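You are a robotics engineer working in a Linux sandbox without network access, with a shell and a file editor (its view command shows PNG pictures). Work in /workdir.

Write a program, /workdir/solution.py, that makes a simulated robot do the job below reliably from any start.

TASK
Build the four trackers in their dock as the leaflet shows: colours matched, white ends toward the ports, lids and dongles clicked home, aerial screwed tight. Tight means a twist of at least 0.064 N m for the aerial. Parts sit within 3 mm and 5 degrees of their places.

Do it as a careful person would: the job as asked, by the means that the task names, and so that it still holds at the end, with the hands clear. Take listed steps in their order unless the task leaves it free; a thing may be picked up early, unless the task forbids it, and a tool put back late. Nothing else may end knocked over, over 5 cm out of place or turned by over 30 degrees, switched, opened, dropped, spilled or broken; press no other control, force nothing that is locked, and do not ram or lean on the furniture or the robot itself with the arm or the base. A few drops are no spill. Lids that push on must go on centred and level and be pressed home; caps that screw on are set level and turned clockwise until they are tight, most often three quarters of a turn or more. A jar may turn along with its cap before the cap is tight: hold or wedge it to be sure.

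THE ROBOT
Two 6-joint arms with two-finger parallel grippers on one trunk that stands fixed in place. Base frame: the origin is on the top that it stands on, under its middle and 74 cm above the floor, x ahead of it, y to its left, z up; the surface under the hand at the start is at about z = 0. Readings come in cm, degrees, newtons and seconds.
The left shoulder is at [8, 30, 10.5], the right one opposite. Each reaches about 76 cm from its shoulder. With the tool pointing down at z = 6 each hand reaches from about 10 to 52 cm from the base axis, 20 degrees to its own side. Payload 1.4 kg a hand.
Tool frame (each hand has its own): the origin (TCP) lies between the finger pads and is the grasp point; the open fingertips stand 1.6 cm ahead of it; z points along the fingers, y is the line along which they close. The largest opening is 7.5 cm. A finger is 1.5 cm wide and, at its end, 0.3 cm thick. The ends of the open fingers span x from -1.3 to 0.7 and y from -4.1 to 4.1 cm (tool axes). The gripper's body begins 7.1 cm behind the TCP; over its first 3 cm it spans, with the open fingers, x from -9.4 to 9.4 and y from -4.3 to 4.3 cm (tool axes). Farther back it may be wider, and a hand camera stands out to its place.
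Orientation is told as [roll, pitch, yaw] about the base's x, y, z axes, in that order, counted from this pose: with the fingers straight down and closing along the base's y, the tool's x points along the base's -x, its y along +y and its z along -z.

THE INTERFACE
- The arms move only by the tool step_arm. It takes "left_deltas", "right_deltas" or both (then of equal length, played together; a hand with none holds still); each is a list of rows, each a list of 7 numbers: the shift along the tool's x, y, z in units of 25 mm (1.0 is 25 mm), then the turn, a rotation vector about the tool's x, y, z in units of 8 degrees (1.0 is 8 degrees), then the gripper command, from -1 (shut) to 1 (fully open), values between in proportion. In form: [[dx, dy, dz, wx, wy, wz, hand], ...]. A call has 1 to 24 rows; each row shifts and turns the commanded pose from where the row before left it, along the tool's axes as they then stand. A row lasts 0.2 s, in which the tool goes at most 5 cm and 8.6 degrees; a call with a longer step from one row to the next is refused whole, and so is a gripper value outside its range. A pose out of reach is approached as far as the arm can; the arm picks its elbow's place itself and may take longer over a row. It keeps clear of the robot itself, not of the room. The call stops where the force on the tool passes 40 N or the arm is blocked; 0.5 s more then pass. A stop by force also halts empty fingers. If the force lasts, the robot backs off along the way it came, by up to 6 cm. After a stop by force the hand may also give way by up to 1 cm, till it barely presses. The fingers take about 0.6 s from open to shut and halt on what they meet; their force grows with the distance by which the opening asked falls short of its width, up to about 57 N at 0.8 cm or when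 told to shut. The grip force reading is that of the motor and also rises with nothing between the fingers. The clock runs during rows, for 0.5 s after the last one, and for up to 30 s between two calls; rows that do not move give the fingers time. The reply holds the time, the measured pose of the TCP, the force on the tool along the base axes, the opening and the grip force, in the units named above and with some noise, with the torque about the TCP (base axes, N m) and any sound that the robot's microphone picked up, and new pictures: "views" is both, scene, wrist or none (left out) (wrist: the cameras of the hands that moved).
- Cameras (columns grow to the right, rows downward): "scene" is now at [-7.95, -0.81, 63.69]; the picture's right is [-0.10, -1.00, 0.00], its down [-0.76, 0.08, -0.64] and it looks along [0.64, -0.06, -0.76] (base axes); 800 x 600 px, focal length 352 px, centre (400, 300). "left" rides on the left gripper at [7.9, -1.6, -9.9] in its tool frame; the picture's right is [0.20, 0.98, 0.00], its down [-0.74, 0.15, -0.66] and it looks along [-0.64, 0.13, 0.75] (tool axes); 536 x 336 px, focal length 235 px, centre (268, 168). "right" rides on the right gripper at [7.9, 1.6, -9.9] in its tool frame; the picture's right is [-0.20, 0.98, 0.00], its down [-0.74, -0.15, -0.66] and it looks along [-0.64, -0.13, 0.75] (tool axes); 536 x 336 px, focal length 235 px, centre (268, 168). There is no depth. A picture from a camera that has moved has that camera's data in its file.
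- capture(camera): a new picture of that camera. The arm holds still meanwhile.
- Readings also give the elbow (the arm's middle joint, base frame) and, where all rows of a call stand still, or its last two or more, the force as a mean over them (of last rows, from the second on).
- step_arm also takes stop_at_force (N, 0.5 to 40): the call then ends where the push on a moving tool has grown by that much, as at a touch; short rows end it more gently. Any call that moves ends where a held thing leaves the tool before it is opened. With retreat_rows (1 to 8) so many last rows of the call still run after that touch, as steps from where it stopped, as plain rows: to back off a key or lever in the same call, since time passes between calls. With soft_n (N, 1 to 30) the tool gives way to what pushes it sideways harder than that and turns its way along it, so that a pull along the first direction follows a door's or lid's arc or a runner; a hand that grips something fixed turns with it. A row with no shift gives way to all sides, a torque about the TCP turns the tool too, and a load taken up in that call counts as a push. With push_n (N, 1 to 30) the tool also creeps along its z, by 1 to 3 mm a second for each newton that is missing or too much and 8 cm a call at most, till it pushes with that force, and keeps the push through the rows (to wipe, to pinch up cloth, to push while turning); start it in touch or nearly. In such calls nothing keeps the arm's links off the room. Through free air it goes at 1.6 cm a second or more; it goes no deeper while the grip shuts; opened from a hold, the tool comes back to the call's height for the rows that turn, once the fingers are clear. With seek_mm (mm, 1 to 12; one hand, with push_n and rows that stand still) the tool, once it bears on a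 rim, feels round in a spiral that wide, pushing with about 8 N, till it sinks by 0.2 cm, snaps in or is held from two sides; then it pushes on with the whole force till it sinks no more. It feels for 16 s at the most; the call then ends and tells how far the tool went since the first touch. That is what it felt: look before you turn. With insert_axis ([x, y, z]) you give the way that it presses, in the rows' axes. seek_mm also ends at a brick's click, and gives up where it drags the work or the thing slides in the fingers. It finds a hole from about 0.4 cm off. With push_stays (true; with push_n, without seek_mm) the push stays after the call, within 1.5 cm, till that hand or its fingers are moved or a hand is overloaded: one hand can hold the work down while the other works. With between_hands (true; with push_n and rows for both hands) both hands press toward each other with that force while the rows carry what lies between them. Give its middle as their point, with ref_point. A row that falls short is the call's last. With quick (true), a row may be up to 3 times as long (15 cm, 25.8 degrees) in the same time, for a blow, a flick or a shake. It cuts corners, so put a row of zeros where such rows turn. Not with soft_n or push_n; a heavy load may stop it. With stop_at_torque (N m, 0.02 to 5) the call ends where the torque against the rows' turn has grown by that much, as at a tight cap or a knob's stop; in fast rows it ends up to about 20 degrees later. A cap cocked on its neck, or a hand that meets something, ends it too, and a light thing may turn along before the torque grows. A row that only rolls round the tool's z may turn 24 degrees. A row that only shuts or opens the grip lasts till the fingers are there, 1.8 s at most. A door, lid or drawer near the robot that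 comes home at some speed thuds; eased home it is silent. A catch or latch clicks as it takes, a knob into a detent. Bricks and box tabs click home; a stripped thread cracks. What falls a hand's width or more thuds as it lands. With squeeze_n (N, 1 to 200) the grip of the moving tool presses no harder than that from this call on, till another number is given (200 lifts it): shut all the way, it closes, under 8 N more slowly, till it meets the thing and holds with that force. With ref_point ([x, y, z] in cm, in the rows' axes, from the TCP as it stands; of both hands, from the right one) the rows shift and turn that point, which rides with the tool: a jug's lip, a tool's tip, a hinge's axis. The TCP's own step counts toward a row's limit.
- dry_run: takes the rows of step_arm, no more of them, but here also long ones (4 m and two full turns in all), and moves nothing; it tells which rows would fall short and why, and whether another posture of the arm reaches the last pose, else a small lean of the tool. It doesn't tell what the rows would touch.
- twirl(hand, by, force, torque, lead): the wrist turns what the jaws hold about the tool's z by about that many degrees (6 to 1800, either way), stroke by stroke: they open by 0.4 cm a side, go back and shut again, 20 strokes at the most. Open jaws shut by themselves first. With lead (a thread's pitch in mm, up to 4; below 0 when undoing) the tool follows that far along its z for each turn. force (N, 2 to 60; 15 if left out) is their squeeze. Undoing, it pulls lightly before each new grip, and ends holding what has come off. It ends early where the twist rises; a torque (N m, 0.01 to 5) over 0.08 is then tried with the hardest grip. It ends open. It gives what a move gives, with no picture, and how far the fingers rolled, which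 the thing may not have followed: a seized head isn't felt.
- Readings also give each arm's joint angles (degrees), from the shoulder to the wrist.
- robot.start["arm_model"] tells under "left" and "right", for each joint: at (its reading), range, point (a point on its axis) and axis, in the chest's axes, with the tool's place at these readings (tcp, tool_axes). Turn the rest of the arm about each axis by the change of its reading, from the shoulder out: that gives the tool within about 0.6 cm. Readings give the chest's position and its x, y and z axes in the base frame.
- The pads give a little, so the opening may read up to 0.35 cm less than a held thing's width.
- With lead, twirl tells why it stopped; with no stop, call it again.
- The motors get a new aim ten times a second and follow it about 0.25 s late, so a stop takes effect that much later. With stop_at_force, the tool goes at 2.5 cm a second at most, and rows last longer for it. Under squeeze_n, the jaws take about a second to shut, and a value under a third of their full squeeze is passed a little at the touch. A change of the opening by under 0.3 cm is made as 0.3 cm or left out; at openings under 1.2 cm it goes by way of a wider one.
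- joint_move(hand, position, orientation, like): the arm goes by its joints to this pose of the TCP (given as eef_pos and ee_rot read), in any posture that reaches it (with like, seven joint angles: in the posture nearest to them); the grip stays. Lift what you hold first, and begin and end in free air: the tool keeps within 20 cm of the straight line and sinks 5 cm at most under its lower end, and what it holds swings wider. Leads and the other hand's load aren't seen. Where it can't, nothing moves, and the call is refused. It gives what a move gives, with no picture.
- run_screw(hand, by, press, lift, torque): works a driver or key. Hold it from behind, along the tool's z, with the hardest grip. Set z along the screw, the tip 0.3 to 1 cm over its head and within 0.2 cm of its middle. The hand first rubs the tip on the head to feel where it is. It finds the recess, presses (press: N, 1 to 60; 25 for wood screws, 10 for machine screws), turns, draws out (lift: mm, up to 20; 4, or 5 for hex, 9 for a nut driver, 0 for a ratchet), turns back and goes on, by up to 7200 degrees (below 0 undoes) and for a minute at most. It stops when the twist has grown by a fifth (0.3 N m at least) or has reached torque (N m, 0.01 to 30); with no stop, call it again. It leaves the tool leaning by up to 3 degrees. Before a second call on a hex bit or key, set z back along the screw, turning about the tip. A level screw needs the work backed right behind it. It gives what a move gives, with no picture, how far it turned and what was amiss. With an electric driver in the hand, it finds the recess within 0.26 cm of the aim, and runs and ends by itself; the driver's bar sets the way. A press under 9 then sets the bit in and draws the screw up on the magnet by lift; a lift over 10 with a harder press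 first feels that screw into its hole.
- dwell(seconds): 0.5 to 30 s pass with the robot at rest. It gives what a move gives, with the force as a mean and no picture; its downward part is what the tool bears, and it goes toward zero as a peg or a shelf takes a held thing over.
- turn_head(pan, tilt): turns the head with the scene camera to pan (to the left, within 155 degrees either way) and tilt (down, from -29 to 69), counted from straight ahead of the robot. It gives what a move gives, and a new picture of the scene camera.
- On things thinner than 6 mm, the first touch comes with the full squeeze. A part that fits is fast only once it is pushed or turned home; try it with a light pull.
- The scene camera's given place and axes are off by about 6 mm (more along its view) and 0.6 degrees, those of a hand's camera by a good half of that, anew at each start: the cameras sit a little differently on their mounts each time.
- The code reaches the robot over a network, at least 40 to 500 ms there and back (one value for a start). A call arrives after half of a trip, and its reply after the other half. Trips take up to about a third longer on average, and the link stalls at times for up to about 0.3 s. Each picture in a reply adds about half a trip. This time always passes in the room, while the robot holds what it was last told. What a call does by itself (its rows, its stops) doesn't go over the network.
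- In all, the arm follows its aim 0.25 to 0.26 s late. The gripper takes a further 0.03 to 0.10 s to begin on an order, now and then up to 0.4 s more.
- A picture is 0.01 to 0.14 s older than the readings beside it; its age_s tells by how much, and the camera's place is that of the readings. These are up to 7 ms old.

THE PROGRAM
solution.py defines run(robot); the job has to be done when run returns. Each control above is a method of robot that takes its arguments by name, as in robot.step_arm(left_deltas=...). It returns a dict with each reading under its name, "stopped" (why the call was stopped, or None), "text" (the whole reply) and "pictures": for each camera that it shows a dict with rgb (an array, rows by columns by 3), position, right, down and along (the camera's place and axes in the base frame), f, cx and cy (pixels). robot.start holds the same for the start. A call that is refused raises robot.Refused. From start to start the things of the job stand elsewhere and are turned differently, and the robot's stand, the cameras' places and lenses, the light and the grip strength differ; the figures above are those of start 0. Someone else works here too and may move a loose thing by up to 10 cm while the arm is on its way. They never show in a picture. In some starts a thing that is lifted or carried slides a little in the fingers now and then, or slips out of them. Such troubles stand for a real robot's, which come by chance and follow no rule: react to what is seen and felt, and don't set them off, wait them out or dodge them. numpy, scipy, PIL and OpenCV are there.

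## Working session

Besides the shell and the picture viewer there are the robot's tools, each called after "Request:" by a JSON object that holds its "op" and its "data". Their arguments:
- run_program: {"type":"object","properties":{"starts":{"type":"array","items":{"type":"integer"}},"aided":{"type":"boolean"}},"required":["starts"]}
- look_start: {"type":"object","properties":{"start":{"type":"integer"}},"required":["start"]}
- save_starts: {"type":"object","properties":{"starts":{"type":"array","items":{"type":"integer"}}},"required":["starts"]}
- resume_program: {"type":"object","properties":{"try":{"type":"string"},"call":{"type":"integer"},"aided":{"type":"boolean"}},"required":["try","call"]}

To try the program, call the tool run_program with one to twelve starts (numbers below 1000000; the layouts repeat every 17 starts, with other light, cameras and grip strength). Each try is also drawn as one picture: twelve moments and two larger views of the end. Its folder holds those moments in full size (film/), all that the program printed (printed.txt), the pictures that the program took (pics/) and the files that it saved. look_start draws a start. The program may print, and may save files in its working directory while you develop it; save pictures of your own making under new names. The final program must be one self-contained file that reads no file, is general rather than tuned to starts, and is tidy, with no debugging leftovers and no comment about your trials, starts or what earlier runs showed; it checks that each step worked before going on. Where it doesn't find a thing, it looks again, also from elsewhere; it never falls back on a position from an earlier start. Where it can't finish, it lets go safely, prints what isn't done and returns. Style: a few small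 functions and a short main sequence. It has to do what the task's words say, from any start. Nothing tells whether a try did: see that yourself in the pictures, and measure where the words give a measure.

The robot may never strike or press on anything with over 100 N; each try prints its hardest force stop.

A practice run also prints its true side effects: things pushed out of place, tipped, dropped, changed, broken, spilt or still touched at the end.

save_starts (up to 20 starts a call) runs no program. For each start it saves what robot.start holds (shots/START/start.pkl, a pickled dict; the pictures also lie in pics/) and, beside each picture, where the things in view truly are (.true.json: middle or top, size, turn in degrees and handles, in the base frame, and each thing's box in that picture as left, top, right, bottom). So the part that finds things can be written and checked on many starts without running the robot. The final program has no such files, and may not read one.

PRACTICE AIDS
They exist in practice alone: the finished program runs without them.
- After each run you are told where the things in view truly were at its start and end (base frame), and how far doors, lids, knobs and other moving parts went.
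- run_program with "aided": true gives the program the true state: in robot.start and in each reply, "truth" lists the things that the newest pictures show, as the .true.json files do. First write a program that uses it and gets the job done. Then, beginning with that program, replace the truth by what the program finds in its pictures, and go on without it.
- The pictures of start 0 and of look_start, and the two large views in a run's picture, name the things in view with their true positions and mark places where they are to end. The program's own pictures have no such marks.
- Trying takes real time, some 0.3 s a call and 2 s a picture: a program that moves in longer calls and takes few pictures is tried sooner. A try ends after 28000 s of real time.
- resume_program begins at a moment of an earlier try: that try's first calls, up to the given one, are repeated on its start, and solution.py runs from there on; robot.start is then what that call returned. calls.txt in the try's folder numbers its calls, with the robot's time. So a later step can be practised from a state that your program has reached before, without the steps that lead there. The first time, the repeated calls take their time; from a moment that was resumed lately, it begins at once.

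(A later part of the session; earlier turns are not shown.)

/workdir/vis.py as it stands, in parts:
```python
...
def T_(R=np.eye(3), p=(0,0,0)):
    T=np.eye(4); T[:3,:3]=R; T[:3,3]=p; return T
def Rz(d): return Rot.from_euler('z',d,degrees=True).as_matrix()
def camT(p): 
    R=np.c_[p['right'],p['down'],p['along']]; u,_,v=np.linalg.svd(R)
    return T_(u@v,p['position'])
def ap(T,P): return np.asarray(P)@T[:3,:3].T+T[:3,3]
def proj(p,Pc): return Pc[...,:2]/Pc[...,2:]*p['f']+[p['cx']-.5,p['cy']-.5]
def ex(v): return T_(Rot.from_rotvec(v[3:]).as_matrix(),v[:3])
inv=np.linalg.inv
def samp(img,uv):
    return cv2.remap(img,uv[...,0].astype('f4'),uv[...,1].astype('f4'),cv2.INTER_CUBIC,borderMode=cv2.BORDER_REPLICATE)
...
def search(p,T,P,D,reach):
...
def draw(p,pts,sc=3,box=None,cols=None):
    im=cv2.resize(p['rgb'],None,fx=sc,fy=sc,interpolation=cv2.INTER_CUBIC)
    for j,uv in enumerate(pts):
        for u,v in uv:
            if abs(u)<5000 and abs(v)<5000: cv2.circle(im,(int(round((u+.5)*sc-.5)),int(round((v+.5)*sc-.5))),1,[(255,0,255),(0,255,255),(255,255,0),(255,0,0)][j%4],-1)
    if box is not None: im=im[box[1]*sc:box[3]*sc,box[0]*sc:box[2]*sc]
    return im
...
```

```bash
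cd /workdir; cat > kin.py <<'EOF'
import numpy as np
from scipy.spatial.transform import Rotation as Rot
from vis import T_, Rz, inv, ex, ap, camT
R0=np.diag([-1.,1,-1])
SIDE={'left':1,'right':-1}
UP,FORE,BEND=26.4,np.hypot(24.5,6),np.degrees(np.arctan2(6,24.5))
def Ry(d): return Rot.from_euler('y',d,degrees=True).as_matrix()
def Rx(d): return Rot.from_euler('x',d,degrees=True).as_matrix()
def frames(h,q):
    s=SIDE[h]
    F=[T_(Rz(-s*q[0]),[6,30*s,10.5])]
    F.append(F[-1]@T_(Ry(q[1]),[2,0,0]))
    F.append(F[-1]@T_(Ry(q[2]),[0,0,UP]))
    F.append(F[-1]@T_(Ry(q[3]),[-6,0,24.5]))
    F.append(F[-1]@T_(Rx(-s*(q[4]-90)),[0,0,7.4]))
    F.append(F[-1]@T_(Rz(-s*q[5])))
    F.append(F[-1]@T_(p=[4.4,0,16.63]))
    return F
def fk(h,q): return frames(h,q)[-1]
def ik(h,T):
    s=SIDE[h]; R=T[:3,:3]
    w=T[:3,3]-R@[4.4,0,16.63]-[6,30*s,10.5]
    a=np.degrees(np.arctan2(w[1],w[0])); L=Rz(-a)@R
    pitch=np.degrees(np.arctan2(L[0,2],L[2,2]))%360
    r=np.hypot(*w[:2])-2-7.4*np.sin(np.radians(pitch)); z=w[2]-7.4*np.cos(np.radians(pitch))
    d=np.hypot(r,z); c=(d*d-UP**2-FORE**2)/(2*UP*FORE)
    if abs(c)>1: return None
    e=np.arccos(c)
    q1=np.degrees(np.arctan2(r,z)-np.arctan2(FORE*np.sin(e),UP+FORE*np.cos(e))); q2=np.degrees(e)+BEND
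    b=-np.degrees(np.arcsin(L[1,2])); M=Rx(-b)@Ry(-pitch)@L
    return np.array([-s*a,q1,q2,pitch-q1-q2,90-s*b,-s*np.degrees(np.arctan2(M[1,0],M[0,0]))])
LO=np.array([-148,-88,2,-88,2,-118]); HI=np.array([173,118,175,88,178,118])
def margin(h,T):
    q=ik(h,T)
    return -99 if q is None else min((q-LO).min(),(HI-q).min())
def readT(r,h): return T_(Rot.from_euler('xyz',r[h+'_ee_rot'],degrees=True).as_matrix()@R0,r[h+'_eef_pos'])
if __name__=='__main__':
    import pickle
    log=pickle.load(open('runs/003_start1/log.pkl','rb'))
    for t,r in log:
        for h in SIDE:
            if h in r['pictures']:
                q=np.array(r[h+'_joint angles'])[[0,1,3,4,5,6]]; T=readT(r,h)
                M=inv(T)@camT(r['pictures'][h])
                print(h,ik(h,T)-q,fk(h,q)[:3,3]-T[:3,3],M[:3,3],Rot.from_matrix(M[:3,:3]).as_euler('zyx',degrees=True))
EOF
python3 kin.py
```

```text
left [-0.056 -0.058  0.081 -0.026 -0.009  0.044] [ 0.022 -0.027 -0.001] [ 7.935 -1.635 -9.912] [ 74.621 -40.004 -10.022]
right [-0.008  0.007  0.004 -0.014 -0.014 -0.008] [-0.004  0.001  0.007] [ 7.915  1.659 -9.984] [105.313 -40.015  10.073]
right [-0.006 -0.059 -0.032 -0.021 -0.009 -0.007] [-0.013 -0.017 -0.033] [ 7.914  1.648 -9.976] [105.214 -39.955   9.886]
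right [-0.018  0.027 -0.021 -0.043  0.064 -0.017] [-0.038 -0.008  0.004] [ 7.913  1.668 -9.971] [105.308 -39.982   9.96 ]
right [ 0.075  0.027 -0.032 -0.046  0.033 -0.024] [-0.004 -0.049  0.003] [ 7.915  1.67  -9.992] [105.331 -40.     10.01 ]
right [-0.019 -0.001 -0.036 -0.005 -0.051 -0.015] [-0.008 -0.02  -0.01 ] [ 7.89  1.66 -9.95] [105.288 -39.94    9.988]
right [ 0.049 -0.037 -0.045  0.019  0.042  0.048] [-0.004 -0.022 -0.033] [ 7.917  1.649 -9.964] [105.284 -40.042   9.982]
right [ 0.018  0.012  0.048 -0.004 -0.052  0.017] [ 0.033 -0.011  0.023] [ 7.902  1.659 -9.97 ] [105.278 -40.029  10.045]
right [-0.145  0.065 -0.076  0.019 -0.003 -0.045] [-0.028  0.043 -0.012] [ 7.907  1.658 -9.947] [105.262 -40.055  10.066]
right [ 0.017 -0.075  0.066  0.016 -0.05  -0.083] [ 0.036 -0.009 -0.028] [ 7.877  1.64  -9.975] [105.353 -40.057  10.08 ]
right [ 0.04   0.027 -0.023  0.015  0.03   0.038] [ 0.002 -0.021  0.008] [ 7.922  1.649 -9.959] [105.286 -40.063  10.011]
right [ 0.079 -0.047  0.042 -0.008  0.01   0.079] [ 0.004 -0.05  -0.009] [ 7.907  1.62  -9.971] [105.335 -40.042  10.031]
left [ 0.069  0.008  0.012 -0.023  0.036 -0.032] [0.001 0.021 0.01 ] [ 7.939 -1.664 -9.914] [ 74.518 -39.98  -10.009]
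left [ 0.015  0.025 -0.017  0.001  0.008  0.014] [-0.006  0.003 -0.001] [ 7.93  -1.65  -9.898] [ 74.521 -40.051  -9.981]
left [ 0.063 -0.09   0.06  -0.077 -0.008  0.062] [-0.006  0.024  0.007] [ 7.912 -1.66  -9.935] [ 74.563 -39.967 -10.002]
left [-0.016  0.004 -0.09   0.087 -0.012 -0.016] [-0.014  0.006 -0.036] [ 7.931 -1.668 -9.894] [ 74.581 -40.076 -10.017]
```

```bash
cd /workdir; cat > dev2.py <<'EOF'
import numpy as np, pickle, time
from kin import *
from vis import *
MOUNT={'left':T_(Rot.from_euler('zyx',[74.56,-40,-10],degrees=True).as_matrix(),[7.93,-1.655,-9.91]),
       'right':T_(Rot.from_euler('zyx',[105.3,-40,10],degrees=True).as_matrix(),[7.91,1.655,-9.97])}
def down(p,yaw=0,tilt=0,roll=0): return T_(Rz(yaw)@R0@Ry(tilt)@Rx(roll),p)
def lerp(A,B,t):
    rv=Rot.from_matrix(A[:3,:3].T@B[:3,:3]).as_rotvec()
    return T_(A[:3,:3]@Rot.from_rotvec(rv*t).as_matrix(),A[:3,3]*(1-t)+B[:3,3]*t)
def gap(A,B):
    D=inv(A)@B; return np.linalg.norm(D[:3,3]),np.degrees(Rot.from_matrix(D[:3,:3]).magnitude())
SKIP=('left_','right_','time','chest','head','left joints','right joints')
class D:
    def __init__(s,robot):
        s.rb=robot; s.r=robot.start; s.log=[('start',robot.start)]
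        s.g={h:(1 if s.r[h+'_width']>7 else -1 if s.r[h+'_grip_force']>1.5 else s.r[h+'_width']/3.75-1) for h in SIDE}
    def rec(s,tag,r): s.r=r; s.log.append((tag,r)); return r
    def T(s,h): return readT(s.r,h)
    def q(s,h): return np.array(s.r[h+'_joint angles'])[[0,1,3,4,5,6]]
    def show(s,h,tag=''):
        r=s.r; print(tag,'t',r['time'],r[h+'_eef_pos'],r[h+'_ee_rot'],'F',r[h+'_force'],'M',r[h+'_moment'],'w',r[h+'_width'],r[h+'_grip_force'],r['stopped'],[l for l in r['text'].split('\n') if not l.startswith(SKIP)])
    def rows(s,h,path):
        out=[]
        for A,B in zip(path,path[1:]):
            E=inv(A)@B; out.append([*map(float,E[:3,3]/2.5),*map(float,Rot.from_matrix(E[:3,:3]).as_rotvec(degrees=True)/8),s.g[h]])
        return out
    def play(s,h,path,tag='go',hold=0,**kw):
        rows=s.rows(h,path)+[[0]*6+[s.g[h]]]*hold
        for i in range(0,len(rows),24):
            k=dict(kw)
            if i+24<len(rows): k.pop('views',None)
            s.rec(tag,s.rb.step_arm(**{h+'_deltas':rows[i:i+24]},**k))
            if s.r['stopped']: print('STOP',s.r['stopped']); break
        return s.r
    def line(s,h,B,step=2.,ang=6.,A=None,**kw):
        A=s.T(h) if A is None else A
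        d,a=gap(A,B); n=max(1,int(np.ceil(max(d/step,a/ang))))
        return s.play(h,[lerp(A,B,i/n) for i in range(n+1)],**kw)
    def jpath(s,h,B,step=3.,ang=7.):
        qa,qb=ik(h,s.T(h)),ik(h,B); n=1
        while True:
            P=[fk(h,qa+(qb-qa)*i/n) for i in range(n+1)]
            if all(gap(a,b)[0]<step and gap(a,b)[1]<ang for a,b in zip(P,P[1:])): return P
            n+=1+n//6
    def jmove(s,h,B,**kw): return s.play(h,s.jpath(h,B),**kw)
    def grip(s,h,g,n=1,**kw):
        s.g[h]=g; return s.rec('grip',s.rb.step_arm(**{h+'_deltas':[[0]*6+[g]]*n},**kw))
    def cap(s,c,tag='cap'): return s.rec(tag,s.rb.capture(camera=c))
    def save(s,name='log.pkl'): pickle.dump(s.log,open(name,'wb'))
    def thing(s,name,near=None):
        L=[t for t in s.r['truth'] if name in t['name']]
        if near is not None: L.sort(key=lambda t:np.linalg.norm(np.array(t['centre'][:2])-near[:2]))
        return L[0] if L else None
EOF
cat > solution.py <<'EOF'
import sys
sys.path.insert(0, '/workdir')
from dev2 import *
BODY=np.array([[0,4,1.6],[0,-4,1.6]]+[[x,y,-7.1] for x in(-9.4,9.4) for y in(-4.3,4.3)])
def run(robot):
    d=D(robot); rng=np.random.default_rng(1)
    dk=d.thing('dock'); c=np.array(dk['centre'])
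    for h in ('right','left'):
        home=d.T(h)
        for g in (0.6,0.2,-0.2,-0.6,-1,1):
            d.grip(h,g,views='wrist')
        n=0
        for it in range(6000):
            p=c+[rng.uniform(-16,16),rng.uniform(-18,18),0]; p[2]=rng.uniform(6,14)
            B=down(p,rng.uniform(-180,180),rng.normal(0,14),rng.normal(0,12))
            if margin(h,B)<3: continue
            Pc=ap(inv(B@MOUNT[h]),c[None]+[0,0,1])[0]
            if Pc[2]<0 or abs(Pc[0]/Pc[2])>.5 or not -.5<Pc[1]/Pc[2]<-.1: continue
            P=d.jpath(h,B); pts=np.vstack([ap(T,BODY) for T in P])
            if pts[:,2].min()<4.6 or pts[:,0].max()>46 or np.hypot(pts[:,0],pts[:,1]).min()<9: continue
            if (pts[:,1]<-38).any(): continue
            if np.hypot(pts[:,0]-6,abs(pts[:,1])-30).min()<9: continue
            d.play(h,P,views='wrist',tag='cal'); n+=1
            if n%6==0:
                for v in ([1.5,1.5,0,0,0,.06],[-1.5,-1.5,1.5,0,0,-.06]):
                    d.line(h,T_(p=v[:3])@B@ex(np.r_[0,0,0,v[3:]])); d.line(h,B,views='wrist',tag='cal')
            if n>=30: break
        print(h,n)
        d.jmove(h,down([25,25*SIDE[h],14])); d.jmove(h,home)
    d.save()
EOF
```

```text
(no output)
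```

Request:
{"op": "run_program", "data": {"starts": [1,9,18], "aided": true}}

```text
start 1: the program ran to its end; ended at 31 s after 16 calls; force stops 0; side effects: none; picture: runs/004_start1/film.png
truly, at the start (base frame, cm): charging dock middle [22.2, -8.9, 1.8], turned 170.0 degrees; red tracker shell middle [54.4, 41.6, 1.0], turned -157.0 degrees; battery middle [34.2, 36.0, 0.8], turned -62.0 degrees; yellow tracker shell middle [19.8, 27.1, 1.0], turned -114.0 degrees; battery middle [20.9, 18.6, 0.8], turned -157.0 degrees; green tracker shell middle [12.2, 6.7, 1.0], turned 64.0 degrees; battery middle [26.2, 11.5, 0.8], turned 133.0 degrees; blue tracker shell middle [35.7, 5.6, 1.0], turned -55.0 degrees; battery middle [33.9, 27.1, 0.8], turned -3.0 degrees; tracker lid middle [44.8, -6.9, 0.7], turned 114.0 degrees; red dongle middle [45.7, -22.6, 0.6], turned 63.0 degrees; tracker lid middle [22.7, -29.9, 0.7], turned 110.0 degrees; yellow dongle middle [49.7, -34.8, 0.6], turned -80.0 degrees; tracker lid middle [43.4, -15.4, 0.7], turned -45.0 degrees; green dongle middle [47.4, -29.6, 0.6], turned -100.0 degrees; tracker lid middle [60.2, -29.1, 0.7], turned 122.0 degrees
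truly, at the end (base frame, cm): charging dock middle [22.2, -8.9, 1.8], turned 170.0 degrees; red tracker shell middle [54.4, 41.6, 1.0], turned -157.0 degrees; battery middle [34.2, 36.0, 0.8], turned -62.0 degrees; yellow tracker shell middle [19.8, 27.1, 1.0], turned -114.0 degrees; battery middle [20.9, 18.6, 0.8], turned -157.0 degrees; green tracker shell middle [12.2, 6.7, 1.0], turned 64.0 degrees; battery middle [26.2, 11.5, 0.8], turned 133.0 degrees; blue tracker shell middle [35.7, 5.6, 1.0], turned -55.0 degrees; battery middle [33.9, 27.1, 0.8], turned -3.0 degrees; tracker lid middle [44.8, -6.9, 0.7], turned 114.0 degrees; red dongle middle [45.7, -22.6, 0.6], turned 63.0 degrees; tracker lid middle [22.7, -29.9, 0.7], turned 110.0 degrees; yellow dongle middle [49.7, -34.8, 0.6], turned -80.0 degrees; tracker lid middle [43.4, -15.4, 0.7], turned -45.0 degrees; green dongle middle [47.4, -29.6, 0.6], turned -100.0 degrees; tracker lid middle [60.2, -29.1, 0.7], turned 122.0 degrees
right 0
left 0

start 9: the program ran to its end; ended at 31 s after 16 calls; force stops 0; side effects: none; picture: runs/004_start9/film.png
truly, at the start (base frame, cm): charging dock middle [25.3, -9.5, 1.8], turned -4.0 degrees; red tracker shell middle [43.9, 6.9, 1.0], turned 67.0 degrees; battery middle [26.4, 26.3, 0.8], turned -138.0 degrees; yellow tracker shell middle [17.4, 10.5, 1.0], turned -75.0 degrees; battery middle [38.3, 30.0, 0.8], turned -130.0 degrees; green tracker shell middle [57.9, 16.3, 1.0], turned -117.0 degrees; battery middle [42.6, 19.1, 0.8], turned 120.0 degrees; blue tracker shell middle [53.9, 26.3, 1.0], turned 164.0 degrees; battery middle [21.3, 35.5, 0.8], turned -94.0 degrees; tracker lid middle [45.8, -52.0, 0.7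], turned -125.0 degrees; red dongle middle [46.5, -28.9, 0.6], turned 98.0 degrees; tracker lid middle [38.5, -29.4, 0.7], turned -22.0 degrees; yellow dongle middle [44.1, -40.5, 0.6], turned 30.0 degrees; tracker lid middle [46.0, -7.6, 0.7], turned -110.0 degrees; green dongle middle [26.4, -21.6, 0.6], turned -161.0 degrees; tracker lid middle [29.9, -29.1, 0.7], turned -84.0 degrees
truly, at the end (base frame, cm): charging dock middle [25.3, -9.5, 1.8], turned -4.0 degrees; red tracker shell middle [43.9, 6.9, 1.0], turned 67.0 degrees; battery middle [26.4, 26.3, 0.8], turned -138.0 degrees; yellow tracker shell middle [17.4, 10.5, 1.0], turned -75.0 degrees; battery middle [38.3, 30.0, 0.8], turned -130.0 degrees; green tracker shell middle [57.9, 16.3, 1.0], turned -117.0 degrees; battery middle [42.6, 19.1, 0.8], turned 120.0 degrees; blue tracker shell middle [53.9, 26.3, 1.0], turned 164.0 degrees; battery middle [21.3, 35.5, 0.8], turned -94.0 degrees; tracker lid middle [45.8, -52.0, 0.7], turned -125.0 degrees; red dongle middle [46.5, -28.9, 0.6], turned 98.0 degrees; tracker lid middle [38.5, -29.4, 0.7], turned -22.0 degrees; yellow dongle middle [44.1, -40.5, 0.6], turned 30.0 degrees; tracker lid middle [46.0, -7.6, 0.7], turned -110.0 degrees; green dongle middle [26.4, -21.6, 0.6], turned -161.0 degrees; tracker lid middle [29.9, -29.1, 0.7], turned -84.0 degrees
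right 0
left 0

start 18: the program ran to its end; ended at 28 s after 16 calls; force stops 0; side effects: none; picture: runs/004_start18/film.png
truly, at the start (base frame, cm): charging dock middle [22.2, -8.9, 1.8], turned 170.0 degrees; red tracker shell middle [54.4, 41.6, 1.0], turned -157.0 degrees; battery middle [34.2, 36.0, 0.8], turned -62.0 degrees; yellow tracker shell middle [19.8, 27.1, 1.0], turned -114.0 degrees; battery middle [20.9, 18.6, 0.8], turned -157.0 degrees; green tracker shell middle [12.2, 6.7, 1.0], turned 64.0 degrees; battery middle [26.2, 11.5, 0.8], turned 133.0 degrees; blue tracker shell middle [35.7, 5.6, 1.0], turned -55.0 degrees; battery middle [33.9, 27.1, 0.8], turned -3.0 degrees; tracker lid middle [44.8, -6.9, 0.7], turned 114.0 degrees; red dongle middle [45.7, -22.6, 0.6], turned 63.0 degrees; tracker lid middle [22.7, -29.9, 0.7], turned 110.0 degrees; yellow dongle middle [49.7, -34.8, 0.6], turned -80.0 degrees; tracker lid middle [43.4, -15.4, 0.7], turned -45.0 degrees; green dongle middle [47.4, -29.6, 0.6], turned -100.0 degrees; tracker lid middle [60.2, -29.1, 0.7], turned 122.0 degrees
truly, at the end (base frame, cm): charging dock middle [22.2, -8.9, 1.8], turned 170.0 degrees; red tracker shell middle [54.4, 41.6, 1.0], turned -157.0 degrees; battery middle [34.2, 36.0, 0.8], turned -62.0 degrees; yellow tracker shell middle [19.8, 27.1, 1.0], turned -114.0 degrees; battery middle [20.9, 18.6, 0.8], turned -157.0 degrees; green tracker shell middle [12.2, 6.7, 1.0], turned 64.0 degrees; battery middle [26.2, 11.5, 0.8], turned 133.0 degrees; blue tracker shell middle [35.7, 5.6, 1.0], turned -55.0 degrees; battery middle [33.9, 27.1, 0.8], turned -3.0 degrees; tracker lid middle [44.8, -6.9, 0.7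], turned 114.0 degrees; red dongle middle [45.7, -22.6, 0.6], turned 63.0 degrees; tracker lid middle [22.7, -29.9, 0.7], turned 110.0 degrees; yellow dongle middle [49.7, -34.8, 0.6], turned -80.0 degrees; tracker lid middle [43.4, -15.4, 0.7], turned -45.0 degrees; green dongle middle [47.4, -29.6, 0.6], turned -100.0 degrees; tracker lid middle [60.2, -29.1, 0.7], turned 122.0 degrees
right 0
left 0
```

```bash
cd /workdir; sed -i 's/^        n=0$/        n=0; d.jmove(h,down([30,22*SIDE[h],13]))/' solution.py; grep -n "n=0" solution.py
```

```text
12:        n=0; d.jmove(h,down([30,22*SIDE[h],13]))
```

Request:
{"op": "run_program", "data": {"starts": [1,9], "aided": true}}

```text
start 1: the program ran to its end; ended at 287 s after 128 calls; force stops 0; side effects: none; picture: runs/005_start1/film.png
truly, at the start (base frame, cm): charging dock middle [22.2, -8.9, 1.8], turned 170.0 degrees; red tracker shell middle [54.4, 41.6, 1.0], turned -157.0 degrees; battery middle [34.2, 36.0, 0.8], turned -62.0 degrees; yellow tracker shell middle [19.8, 27.1, 1.0], turned -114.0 degrees; battery middle [20.9, 18.6, 0.8], turned -157.0 degrees; green tracker shell middle [12.2, 6.7, 1.0], turned 64.0 degrees; battery middle [26.2, 11.5, 0.8], turned 133.0 degrees; blue tracker shell middle [35.7, 5.6, 1.0], turned -55.0 degrees; battery middle [33.9, 27.1, 0.8], turned -3.0 degrees; tracker lid middle [44.8, -6.9, 0.7], turned 114.0 degrees; red dongle middle [45.7, -22.6, 0.6], turned 63.0 degrees; tracker lid middle [22.7, -29.9, 0.7], turned 110.0 degrees; yellow dongle middle [49.7, -34.8, 0.6], turned -80.0 degrees; tracker lid middle [43.4, -15.4, 0.7], turned -45.0 degrees; green dongle middle [47.4, -29.6, 0.6], turned -100.0 degrees; tracker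 lid middle [60.2, -29.1, 0.7], turned 122.0 degrees
truly, at the end (base frame, cm): charging dock middle [22.2, -8.9, 1.8], turned 170.0 degrees; red tracker shell middle [54.4, 41.6, 1.0], turned -157.0 degrees; battery middle [34.2, 36.0, 0.8], turned -62.0 degrees; yellow tracker shell middle [19.8, 27.1, 1.0], turned -114.0 degrees; battery middle [20.9, 18.6, 0.8], turned -157.0 degrees; green tracker shell middle [12.2, 6.7, 1.0], turned 64.0 degrees; battery middle [26.2, 11.5, 0.8], turned 133.0 degrees; blue tracker shell middle [35.7, 5.6, 1.0], turned -55.0 degrees; battery middle [33.9, 27.1, 0.8], turned -3.0 degrees; tracker lid middle [44.8, -6.9, 0.7], turned 114.0 degrees; red dongle middle [45.7, -22.6, 0.6], turned 63.0 degrees; tracker lid middle [22.7, -29.9, 0.7], turned 110.0 degrees; yellow dongle middle [49.7, -34.8, 0.6], turned -80.0 degrees; tracker lid middle [43.4, -15.4, 0.7], turned -45.0 degrees; green dongle middle [47.4, -29.6, 0.6], turned -100.0 degrees; tracker lid middle [60.2, -29.1, 0.7], turned 122.0 degrees
right 30
left 30

start 9: the program ran to its end; ended at 277 s after 123 calls; force stops 0; side effects: none; picture: runs/005_start9/film.png
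truly, at the start (base frame, cm): charging dock middle [25.3, -9.5, 1.8], turned -4.0 degrees; red tracker shell middle [43.9, 6.9, 1.0], turned 67.0 degrees; battery middle [26.4, 26.3, 0.8], turned -138.0 degrees; yellow tracker shell middle [17.4, 10.5, 1.0], turned -75.0 degrees; battery middle [38.3, 30.0, 0.8], turned -130.0 degrees; green tracker shell middle [57.9, 16.3, 1.0], turned -117.0 degrees; battery middle [42.6, 19.1, 0.8], turned 120.0 degrees; blue tracker shell middle [53.9, 26.3, 1.0], turned 164.0 degrees; battery middle [21.3, 35.5, 0.8], turned -94.0 degrees; tracker lid middle [45.8, -52.0, 0.7], turned -125.0 degrees; red dongle middle [46.5, -28.9, 0.6], turned 98.0 degrees; tracker lid middle [38.5, -29.4, 0.7], turned -22.0 degrees; yellow dongle middle [44.1, -40.5, 0.6], turned 30.0 degrees; tracker lid middle [46.0, -7.6, 0.7], turned -110.0 degrees; green dongle middle [26.4, -21.6, 0.6], turned -161.0 degrees; tracker lid middle [29.9, -29.1, 0.7], turned -84.0 degrees
truly, at the end (base frame, cm): charging dock middle [25.3, -9.5, 1.8], turned -4.0 degrees; red tracker shell middle [43.9, 6.9, 1.0], turned 67.0 degrees; battery middle [26.4, 26.3, 0.8], turned -138.0 degrees; yellow tracker shell middle [17.4, 10.5, 1.0], turned -75.0 degrees; battery middle [38.3, 30.0, 0.8], turned -130.0 degrees; green tracker shell middle [57.9, 16.3, 1.0], turned -117.0 degrees; battery middle [42.6, 19.1, 0.8], turned 120.0 degrees; blue tracker shell middle [53.9, 26.3, 1.0], turned 164.0 degrees; battery middle [21.3, 35.5, 0.8], turned -94.0 degrees; tracker lid middle [45.8, -52.0, 0.7], turned -125.0 degrees; red dongle middle [46.5, -28.9, 0.6], turned 98.0 degrees; tracker lid middle [38.5, -29.4, 0.7], turned -22.0 degrees; yellow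 dongle middle [44.1, -40.5, 0.6], turned 30.0 degrees; tracker lid middle [46.0, -7.6, 0.7], turned -110.0 degrees; green dongle middle [26.4, -21.6, 0.6], turned -161.0 degrees; tracker lid middle [29.9, -29.1, 0.7], turned -84.0 degrees
right 30
left 30
```

```bash
cd /workdir; cat > t3.py <<'EOF'
from vis import *
log=pickle.load(open('runs/005_start9/log.pkl','rb'))
L=[(h,r) for t,r in log if t=='grip' for h in r['pictures']]
print([(h,r[h+'_width'],r[h+'_grip_force']) for h,r in L])
ims=[]
for k in (5,1,3,4,11,9):
    h,r=L[k]; im=r['pictures'][h]['rgb'].astype('f4'); im=(255*(im/255)**.6).astype('u1')
    im=cv2.resize(im[100:,70:470],None,fx=2.4,fy=2.4,interpolation=cv2.INTER_CUBIC)
    ims.append(im)
save(ims)
EOF
python3 t3.py
```

```text
[('right', 6.01, 0.0), ('right', 4.51, 0.0), ('right', 2.99, 0.1), ('right', 1.5, 0.1), ('right', 0.0, 39.4), ('right', 7.5, 0.1), ('left', 6.01, 0.0), ('left', 4.51, 0.1), ('left', 2.99, 0.0), ('left', 1.5, 0.1), ('left', 0.0, 39.9), ('left', 7.5, 0.0)]
```

View /workdir/v/a.png

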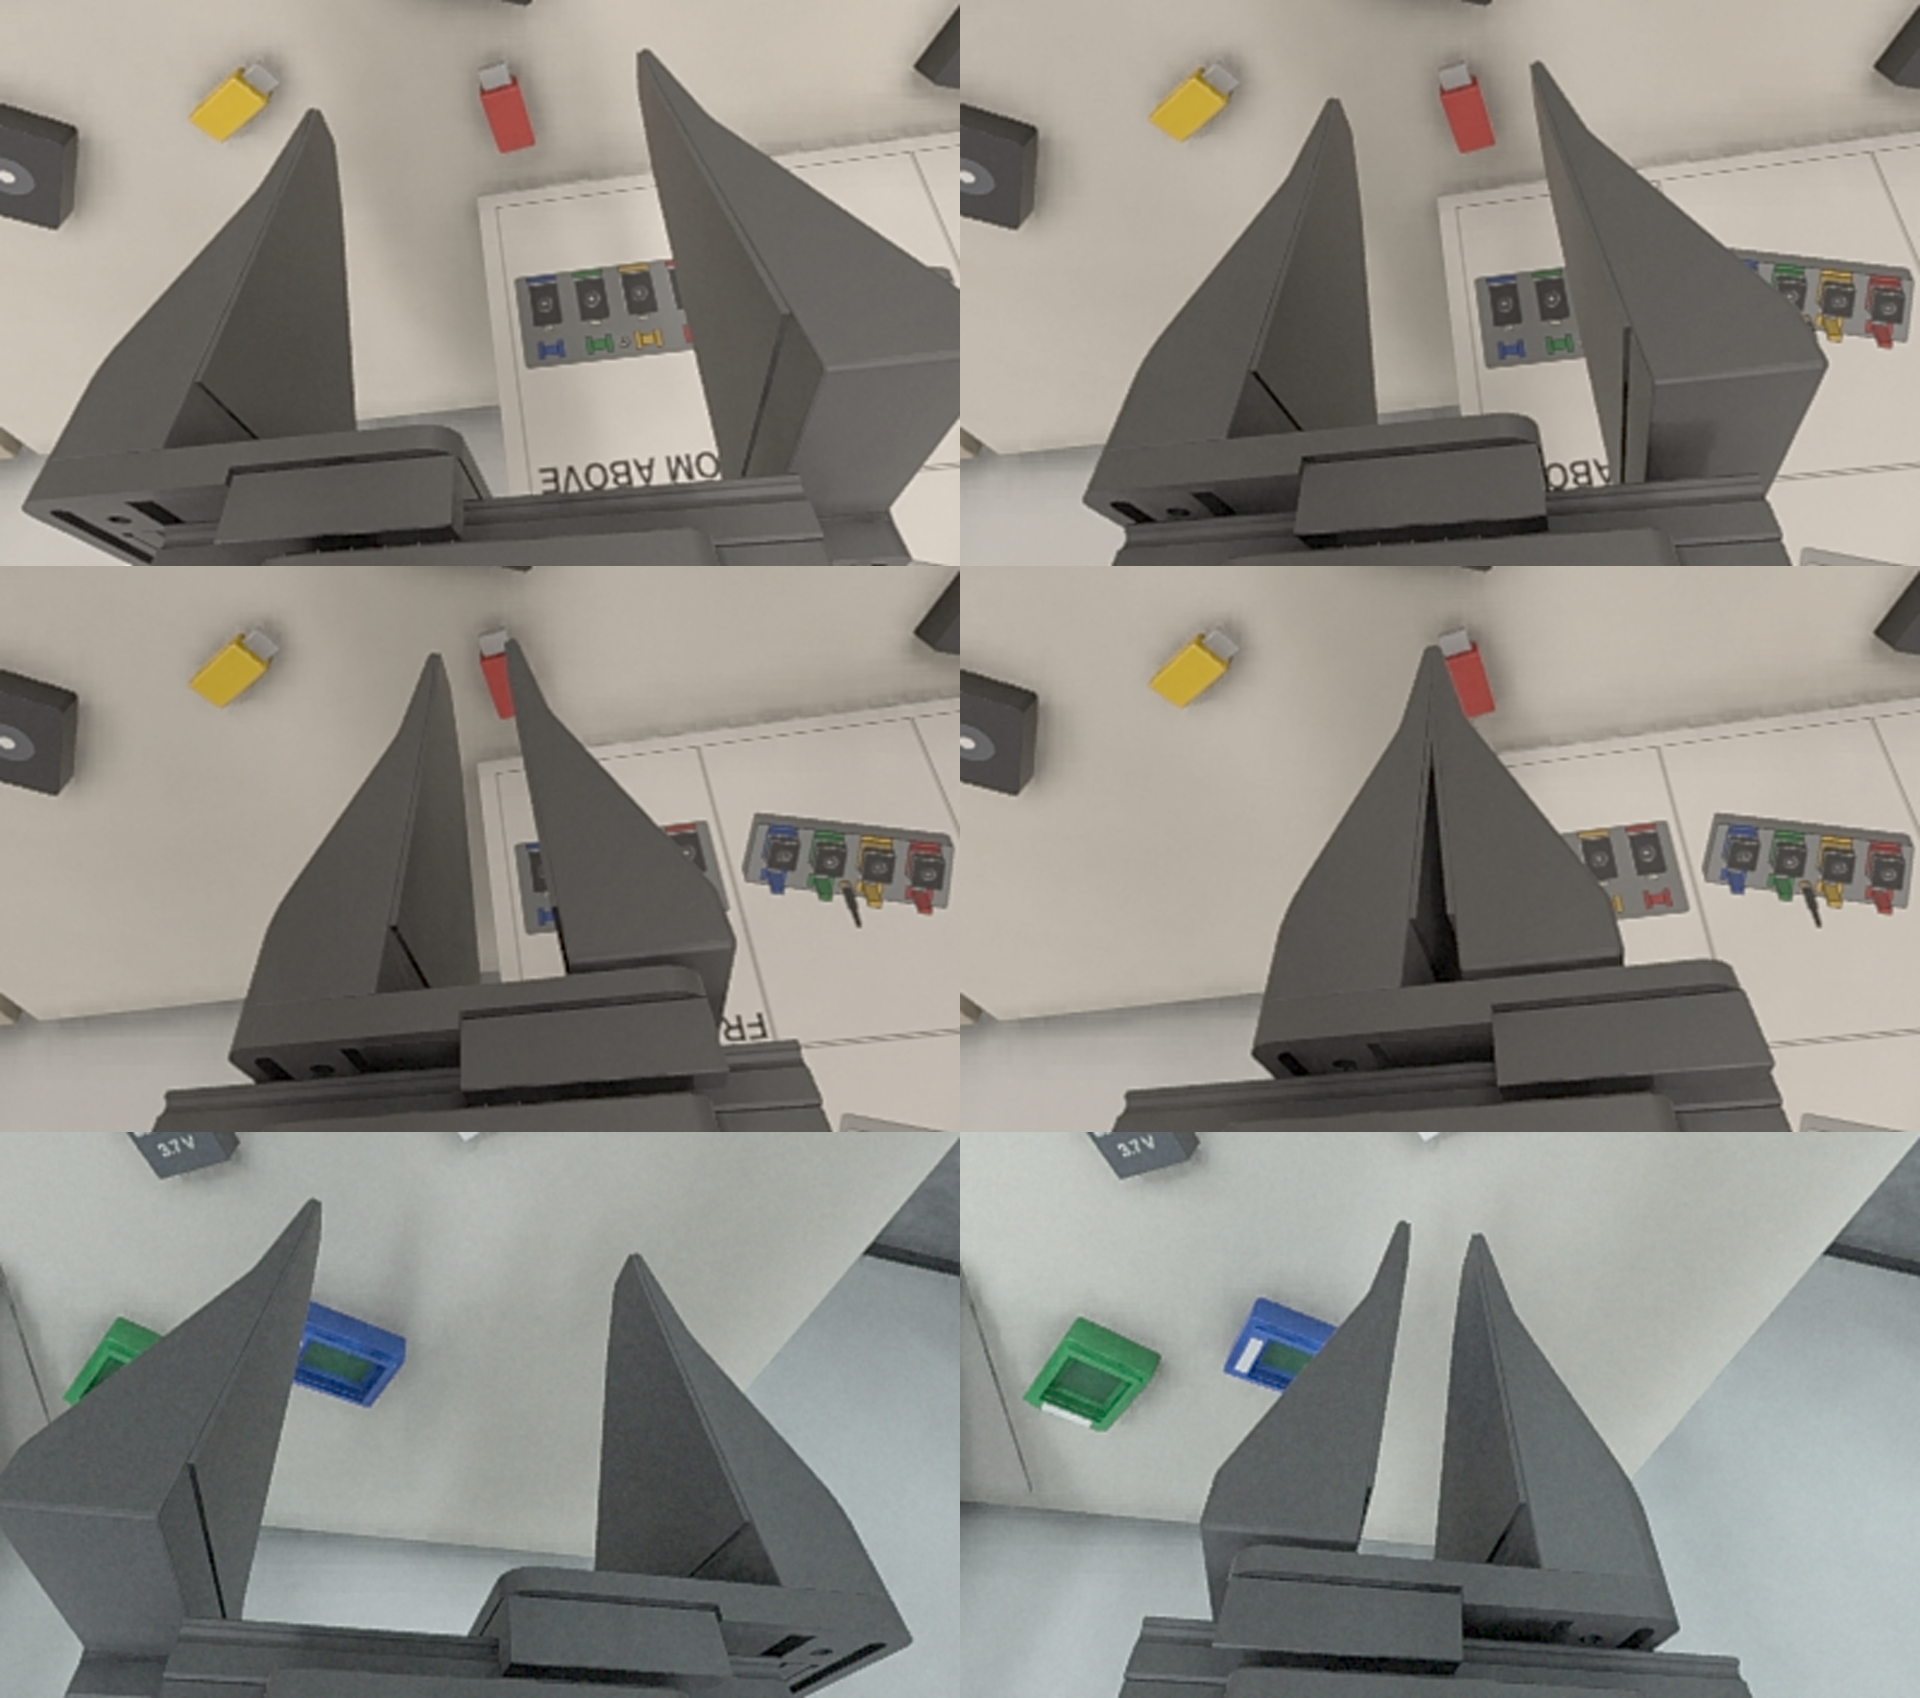

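```bash
cd /workdir; cat > t4.py <<'EOF'
from dev2 import *
p={'f':235.1,'cx':268,'cy':168}
obs={ 'tip':[(-1,7.5,315,110),(1,7.5,645,50),(-1,4.51,374,99),(1,4.51,577,62),(-1,1.5,435,87),(1,1.5,512,73)],
'back':[(-1,7.5,334,145),(-1,4.51,393,135),(-1,1.5,450,125),(1,7.5,640,88)],
'kink':[(-1,7.5,258,188),(1,7.5,715,120),(-1,4.51,325,180),(1,4.51,630,135),(-1,1.5,396,170),(1,1.5,550,143)],
'pad':[(-1,7.5,197,382),(1,7.5,785,313),(-1,4.51,292,371),(1,4.51,666,328),(-1,1.5,393,360),(1,1.5,555,340)],
'sh':[(-1,7.5,105,362),(-1,4.51,188,352),(-1,1.5,272,345),(-1,0,325,342),(1,1.5,715,320),(1,0,645,328)],
'ic':[(1,7.5,826,370),(1,4.51,695,382),(1,1.5,568,397),(1,0,503,402)],
'oc':[(1,4.51,868,362),(1,1.5,735,378),(1,0,663,385)],
'rail':[(-1,7.5,23,512),(-1,4.51,123,500),(-1,1.5,229,490),(-1,0,292,486)],
'rail2':[(-1,7.5,455,428),(-1,4.51,572,415),(-1,1.5,695,402),(-1,0,765,395)]}
Mi=inv(MOUNT['right'])
for k,o in obs.items():
    o=np.array(o,float); uv=o[:,2:]/2.4+[70-.5,100-.5]
    f=lambda x:(proj(p,ap(Mi,np.c_[np.full(len(o),x[0]),o[:,0]*(o[:,1]/2+x[1])+(x[3] if len(set(o[:,0]))>1 else 0),np.full(len(o),x[2])]))-uv).ravel()
    r=least_squares(f,[0,0,0,0]); print(k,r.x,abs(r.fun).max())
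EOF
python3 t4.py
```

```text
tip [0.909 0.162 1.178 0.157] 0.6283073592727533
back [-0.125  0.034  1.071  0.158] 1.7714388455892447
kink [ 0.936  0.783 -1.59   0.158] 1.2173237183279184
pad [ 0.973  0.398 -5.765  0.163] 0.9534608674639458
sh [ 0.791  2.43  -5.349  0.268] 7.304909677514928
ic [ 1.17   0.643 -6.641  0.   ] 0.9675361755226959
oc [ 1.22   2.576 -6.638  0.   ] 1.5823230838827271
rail [ 1.012  2.092 -7.366  0.   ] 1.4861531818685876
rail2 [ 0.891 -3.682 -6.748  0.   ] 1.1198434958532175
```

```bash
cd /workdir; cat > t5.py <<'EOF'
from dev2 import *
import glob
from scipy.sparse import lil_matrix
cams=[]
for s in range(17):
    d=pickle.load(open(f'shots/{s}/start.pkl','rb'))
    for h in SIDE:
        L=[(d['pictures'][h],d[h+'_width'])]
        if s in(1,9):
            L+=[(r['pictures'][h],r[h+'_width']) for t,r in pickle.load(open(f'runs/005_start{s}/log.pkl','rb')) if t=='grip' and h in r['pictures'] and r[h+'_width']>1]
        cams.append((h,L,s))
V0=np.array([[.75,0,1.4],[.75,.25,1.4],[.75,.78,-1.4],[.75,2.5,-5.3],[-.25,0,1.3],[-3.6,.3,-4.5],[.75,.38,-5.6]])
def model(V,h,w):
    P=[];Dd=[];sg=[]
    for s in(-1,1):
        W=V*[1,s,1]+[0,s*w/2,0]
        inner=(s*SIDE[h]>0) or w>4
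        for a,b,n,t0,t1 in [(1,2,8,.1,.9),(2,3,8,.1,.7)]+([(0,4,3,.3,.7),(4,5,12,.08,.8)] if inner else [(0,6,12,.05,.7)] if w<2 else [])+[(0,1,1,.5,.5)]:
            for t in np.linspace(t0,t1,n): P.append(W[a]*(1-t)+W[b]*t); Dd.append(W[b]-W[a])
    return np.array(P),np.array(Dd)
V=V0.copy(); X=np.zeros((len(cams),6))
# coarse: shift search on darkness
for k,(h,L,s) in enumerate(cams):
    p,w=L[0]; g=cv2.GaussianBlur(p['rgb'].astype('f4').mean(2),(0,0),1); G=np.hypot(*np.gradient(g)); G=np.minimum(G,12)
    P,_=model(V,h,w); c=np.stack(np.meshgrid(*[np.arange(-.9,.91,.06)]*2,np.arange(-1,1.1,.2)),-1).reshape(-1,3)
    uv=proj(p,ap(inv(MOUNT[h]),P)[None]-c[:,None]); X[k,:3]=c[samp(G,uv).sum(1).argmax()]
for reach in(3,2,1.5,1.5):
    O=[[search(p,inv(MOUNT[h]@ex(X[k])),*model(V,h,w),reach) for p,w in L] for k,(h,L,s) in enumerate(cams)]
    def res(x,sp=False):
        V=x[:21].reshape(7,3); X=x[21:].reshape(-1,6); out=[(V-V0).ravel()*.5]; own=[-1]*21
        for k,(h,L,s) in enumerate(cams):
            T=inv(MOUNT[h]@ex(X[k])); n0=len(out)
            for (p,w),(q,n,ok) in zip(L,O[k]):
                e=((proj(p,ap(T,model(V,h,w)[0]))-q)*n).sum(1)[ok]; out.append(np.sign(e)*np.sqrt(np.log1p((e/.25)**2)))
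            out.append(X[k]/[.3,.3,.3,.004,.004,.004]); own+=[k]*sum(len(o) for o in out[n0:])
        return np.array(own) if sp else np.concatenate(out)
    x=np.r_[V.ravel(),X.ravel()]; own=res(x,True); S=lil_matrix((len(own),len(x))); S[:,:21]=1
    for k in range(len(cams)): S[np.ix_(np.where(own==k)[0],21+6*k+np.arange(6))]=1
    r=least_squares(res,x,jac_sparsity=S,max_nfev=12,x_scale='jac'); V=r.x[:21].reshape(7,3); X=r.x[21:].reshape(-1,6)
    print(np.median(abs(r.fun))*.25)
print(V); print(X.mean(0),X.std(0)); print(X[[2,3,18,19]])
ims=[draw(L[0][0],[proj(L[0][0],ap(inv(MOUNT[h]@ex(X[k])),model(V,h,L[0][1])[0]))],2,(120,100,420,260)) for k,(h,L,s) in list(enumerate(cams))[:6]]
save(ims,cols=3)
EOF
time python3 t5.py
```

```text
0.0677791936429319
0.07101954232522403
0.07727617428730743
0.07824959801498835
[[ 0.69   0.01   1.547]
 [ 0.619  0.296  1.481]
 [ 0.642  0.751 -1.172]
 [ 0.649  3.061 -6.719]
 [-0.61  -0.024  1.459]
 [-8.391  0.381 -6.885]
 [ 0.919  0.261 -5.188]]
[ 0.011  0.004  0.008 -0.     0.001  0.   ] [0.156 0.173 0.442 0.003 0.003 0.003]
[[ 0.223  0.369  0.181  0.001  0.    -0.002]
 [-0.221  0.095 -0.48   0.008  0.006 -0.002]
 [-0.049 -0.226  0.069  0.001  0.002  0.005]
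 [-0.156  0.08   0.51   0.006  0.006  0.002]]
real	0m20.420s
user	0m20.317s
sys	0m0.328s
```

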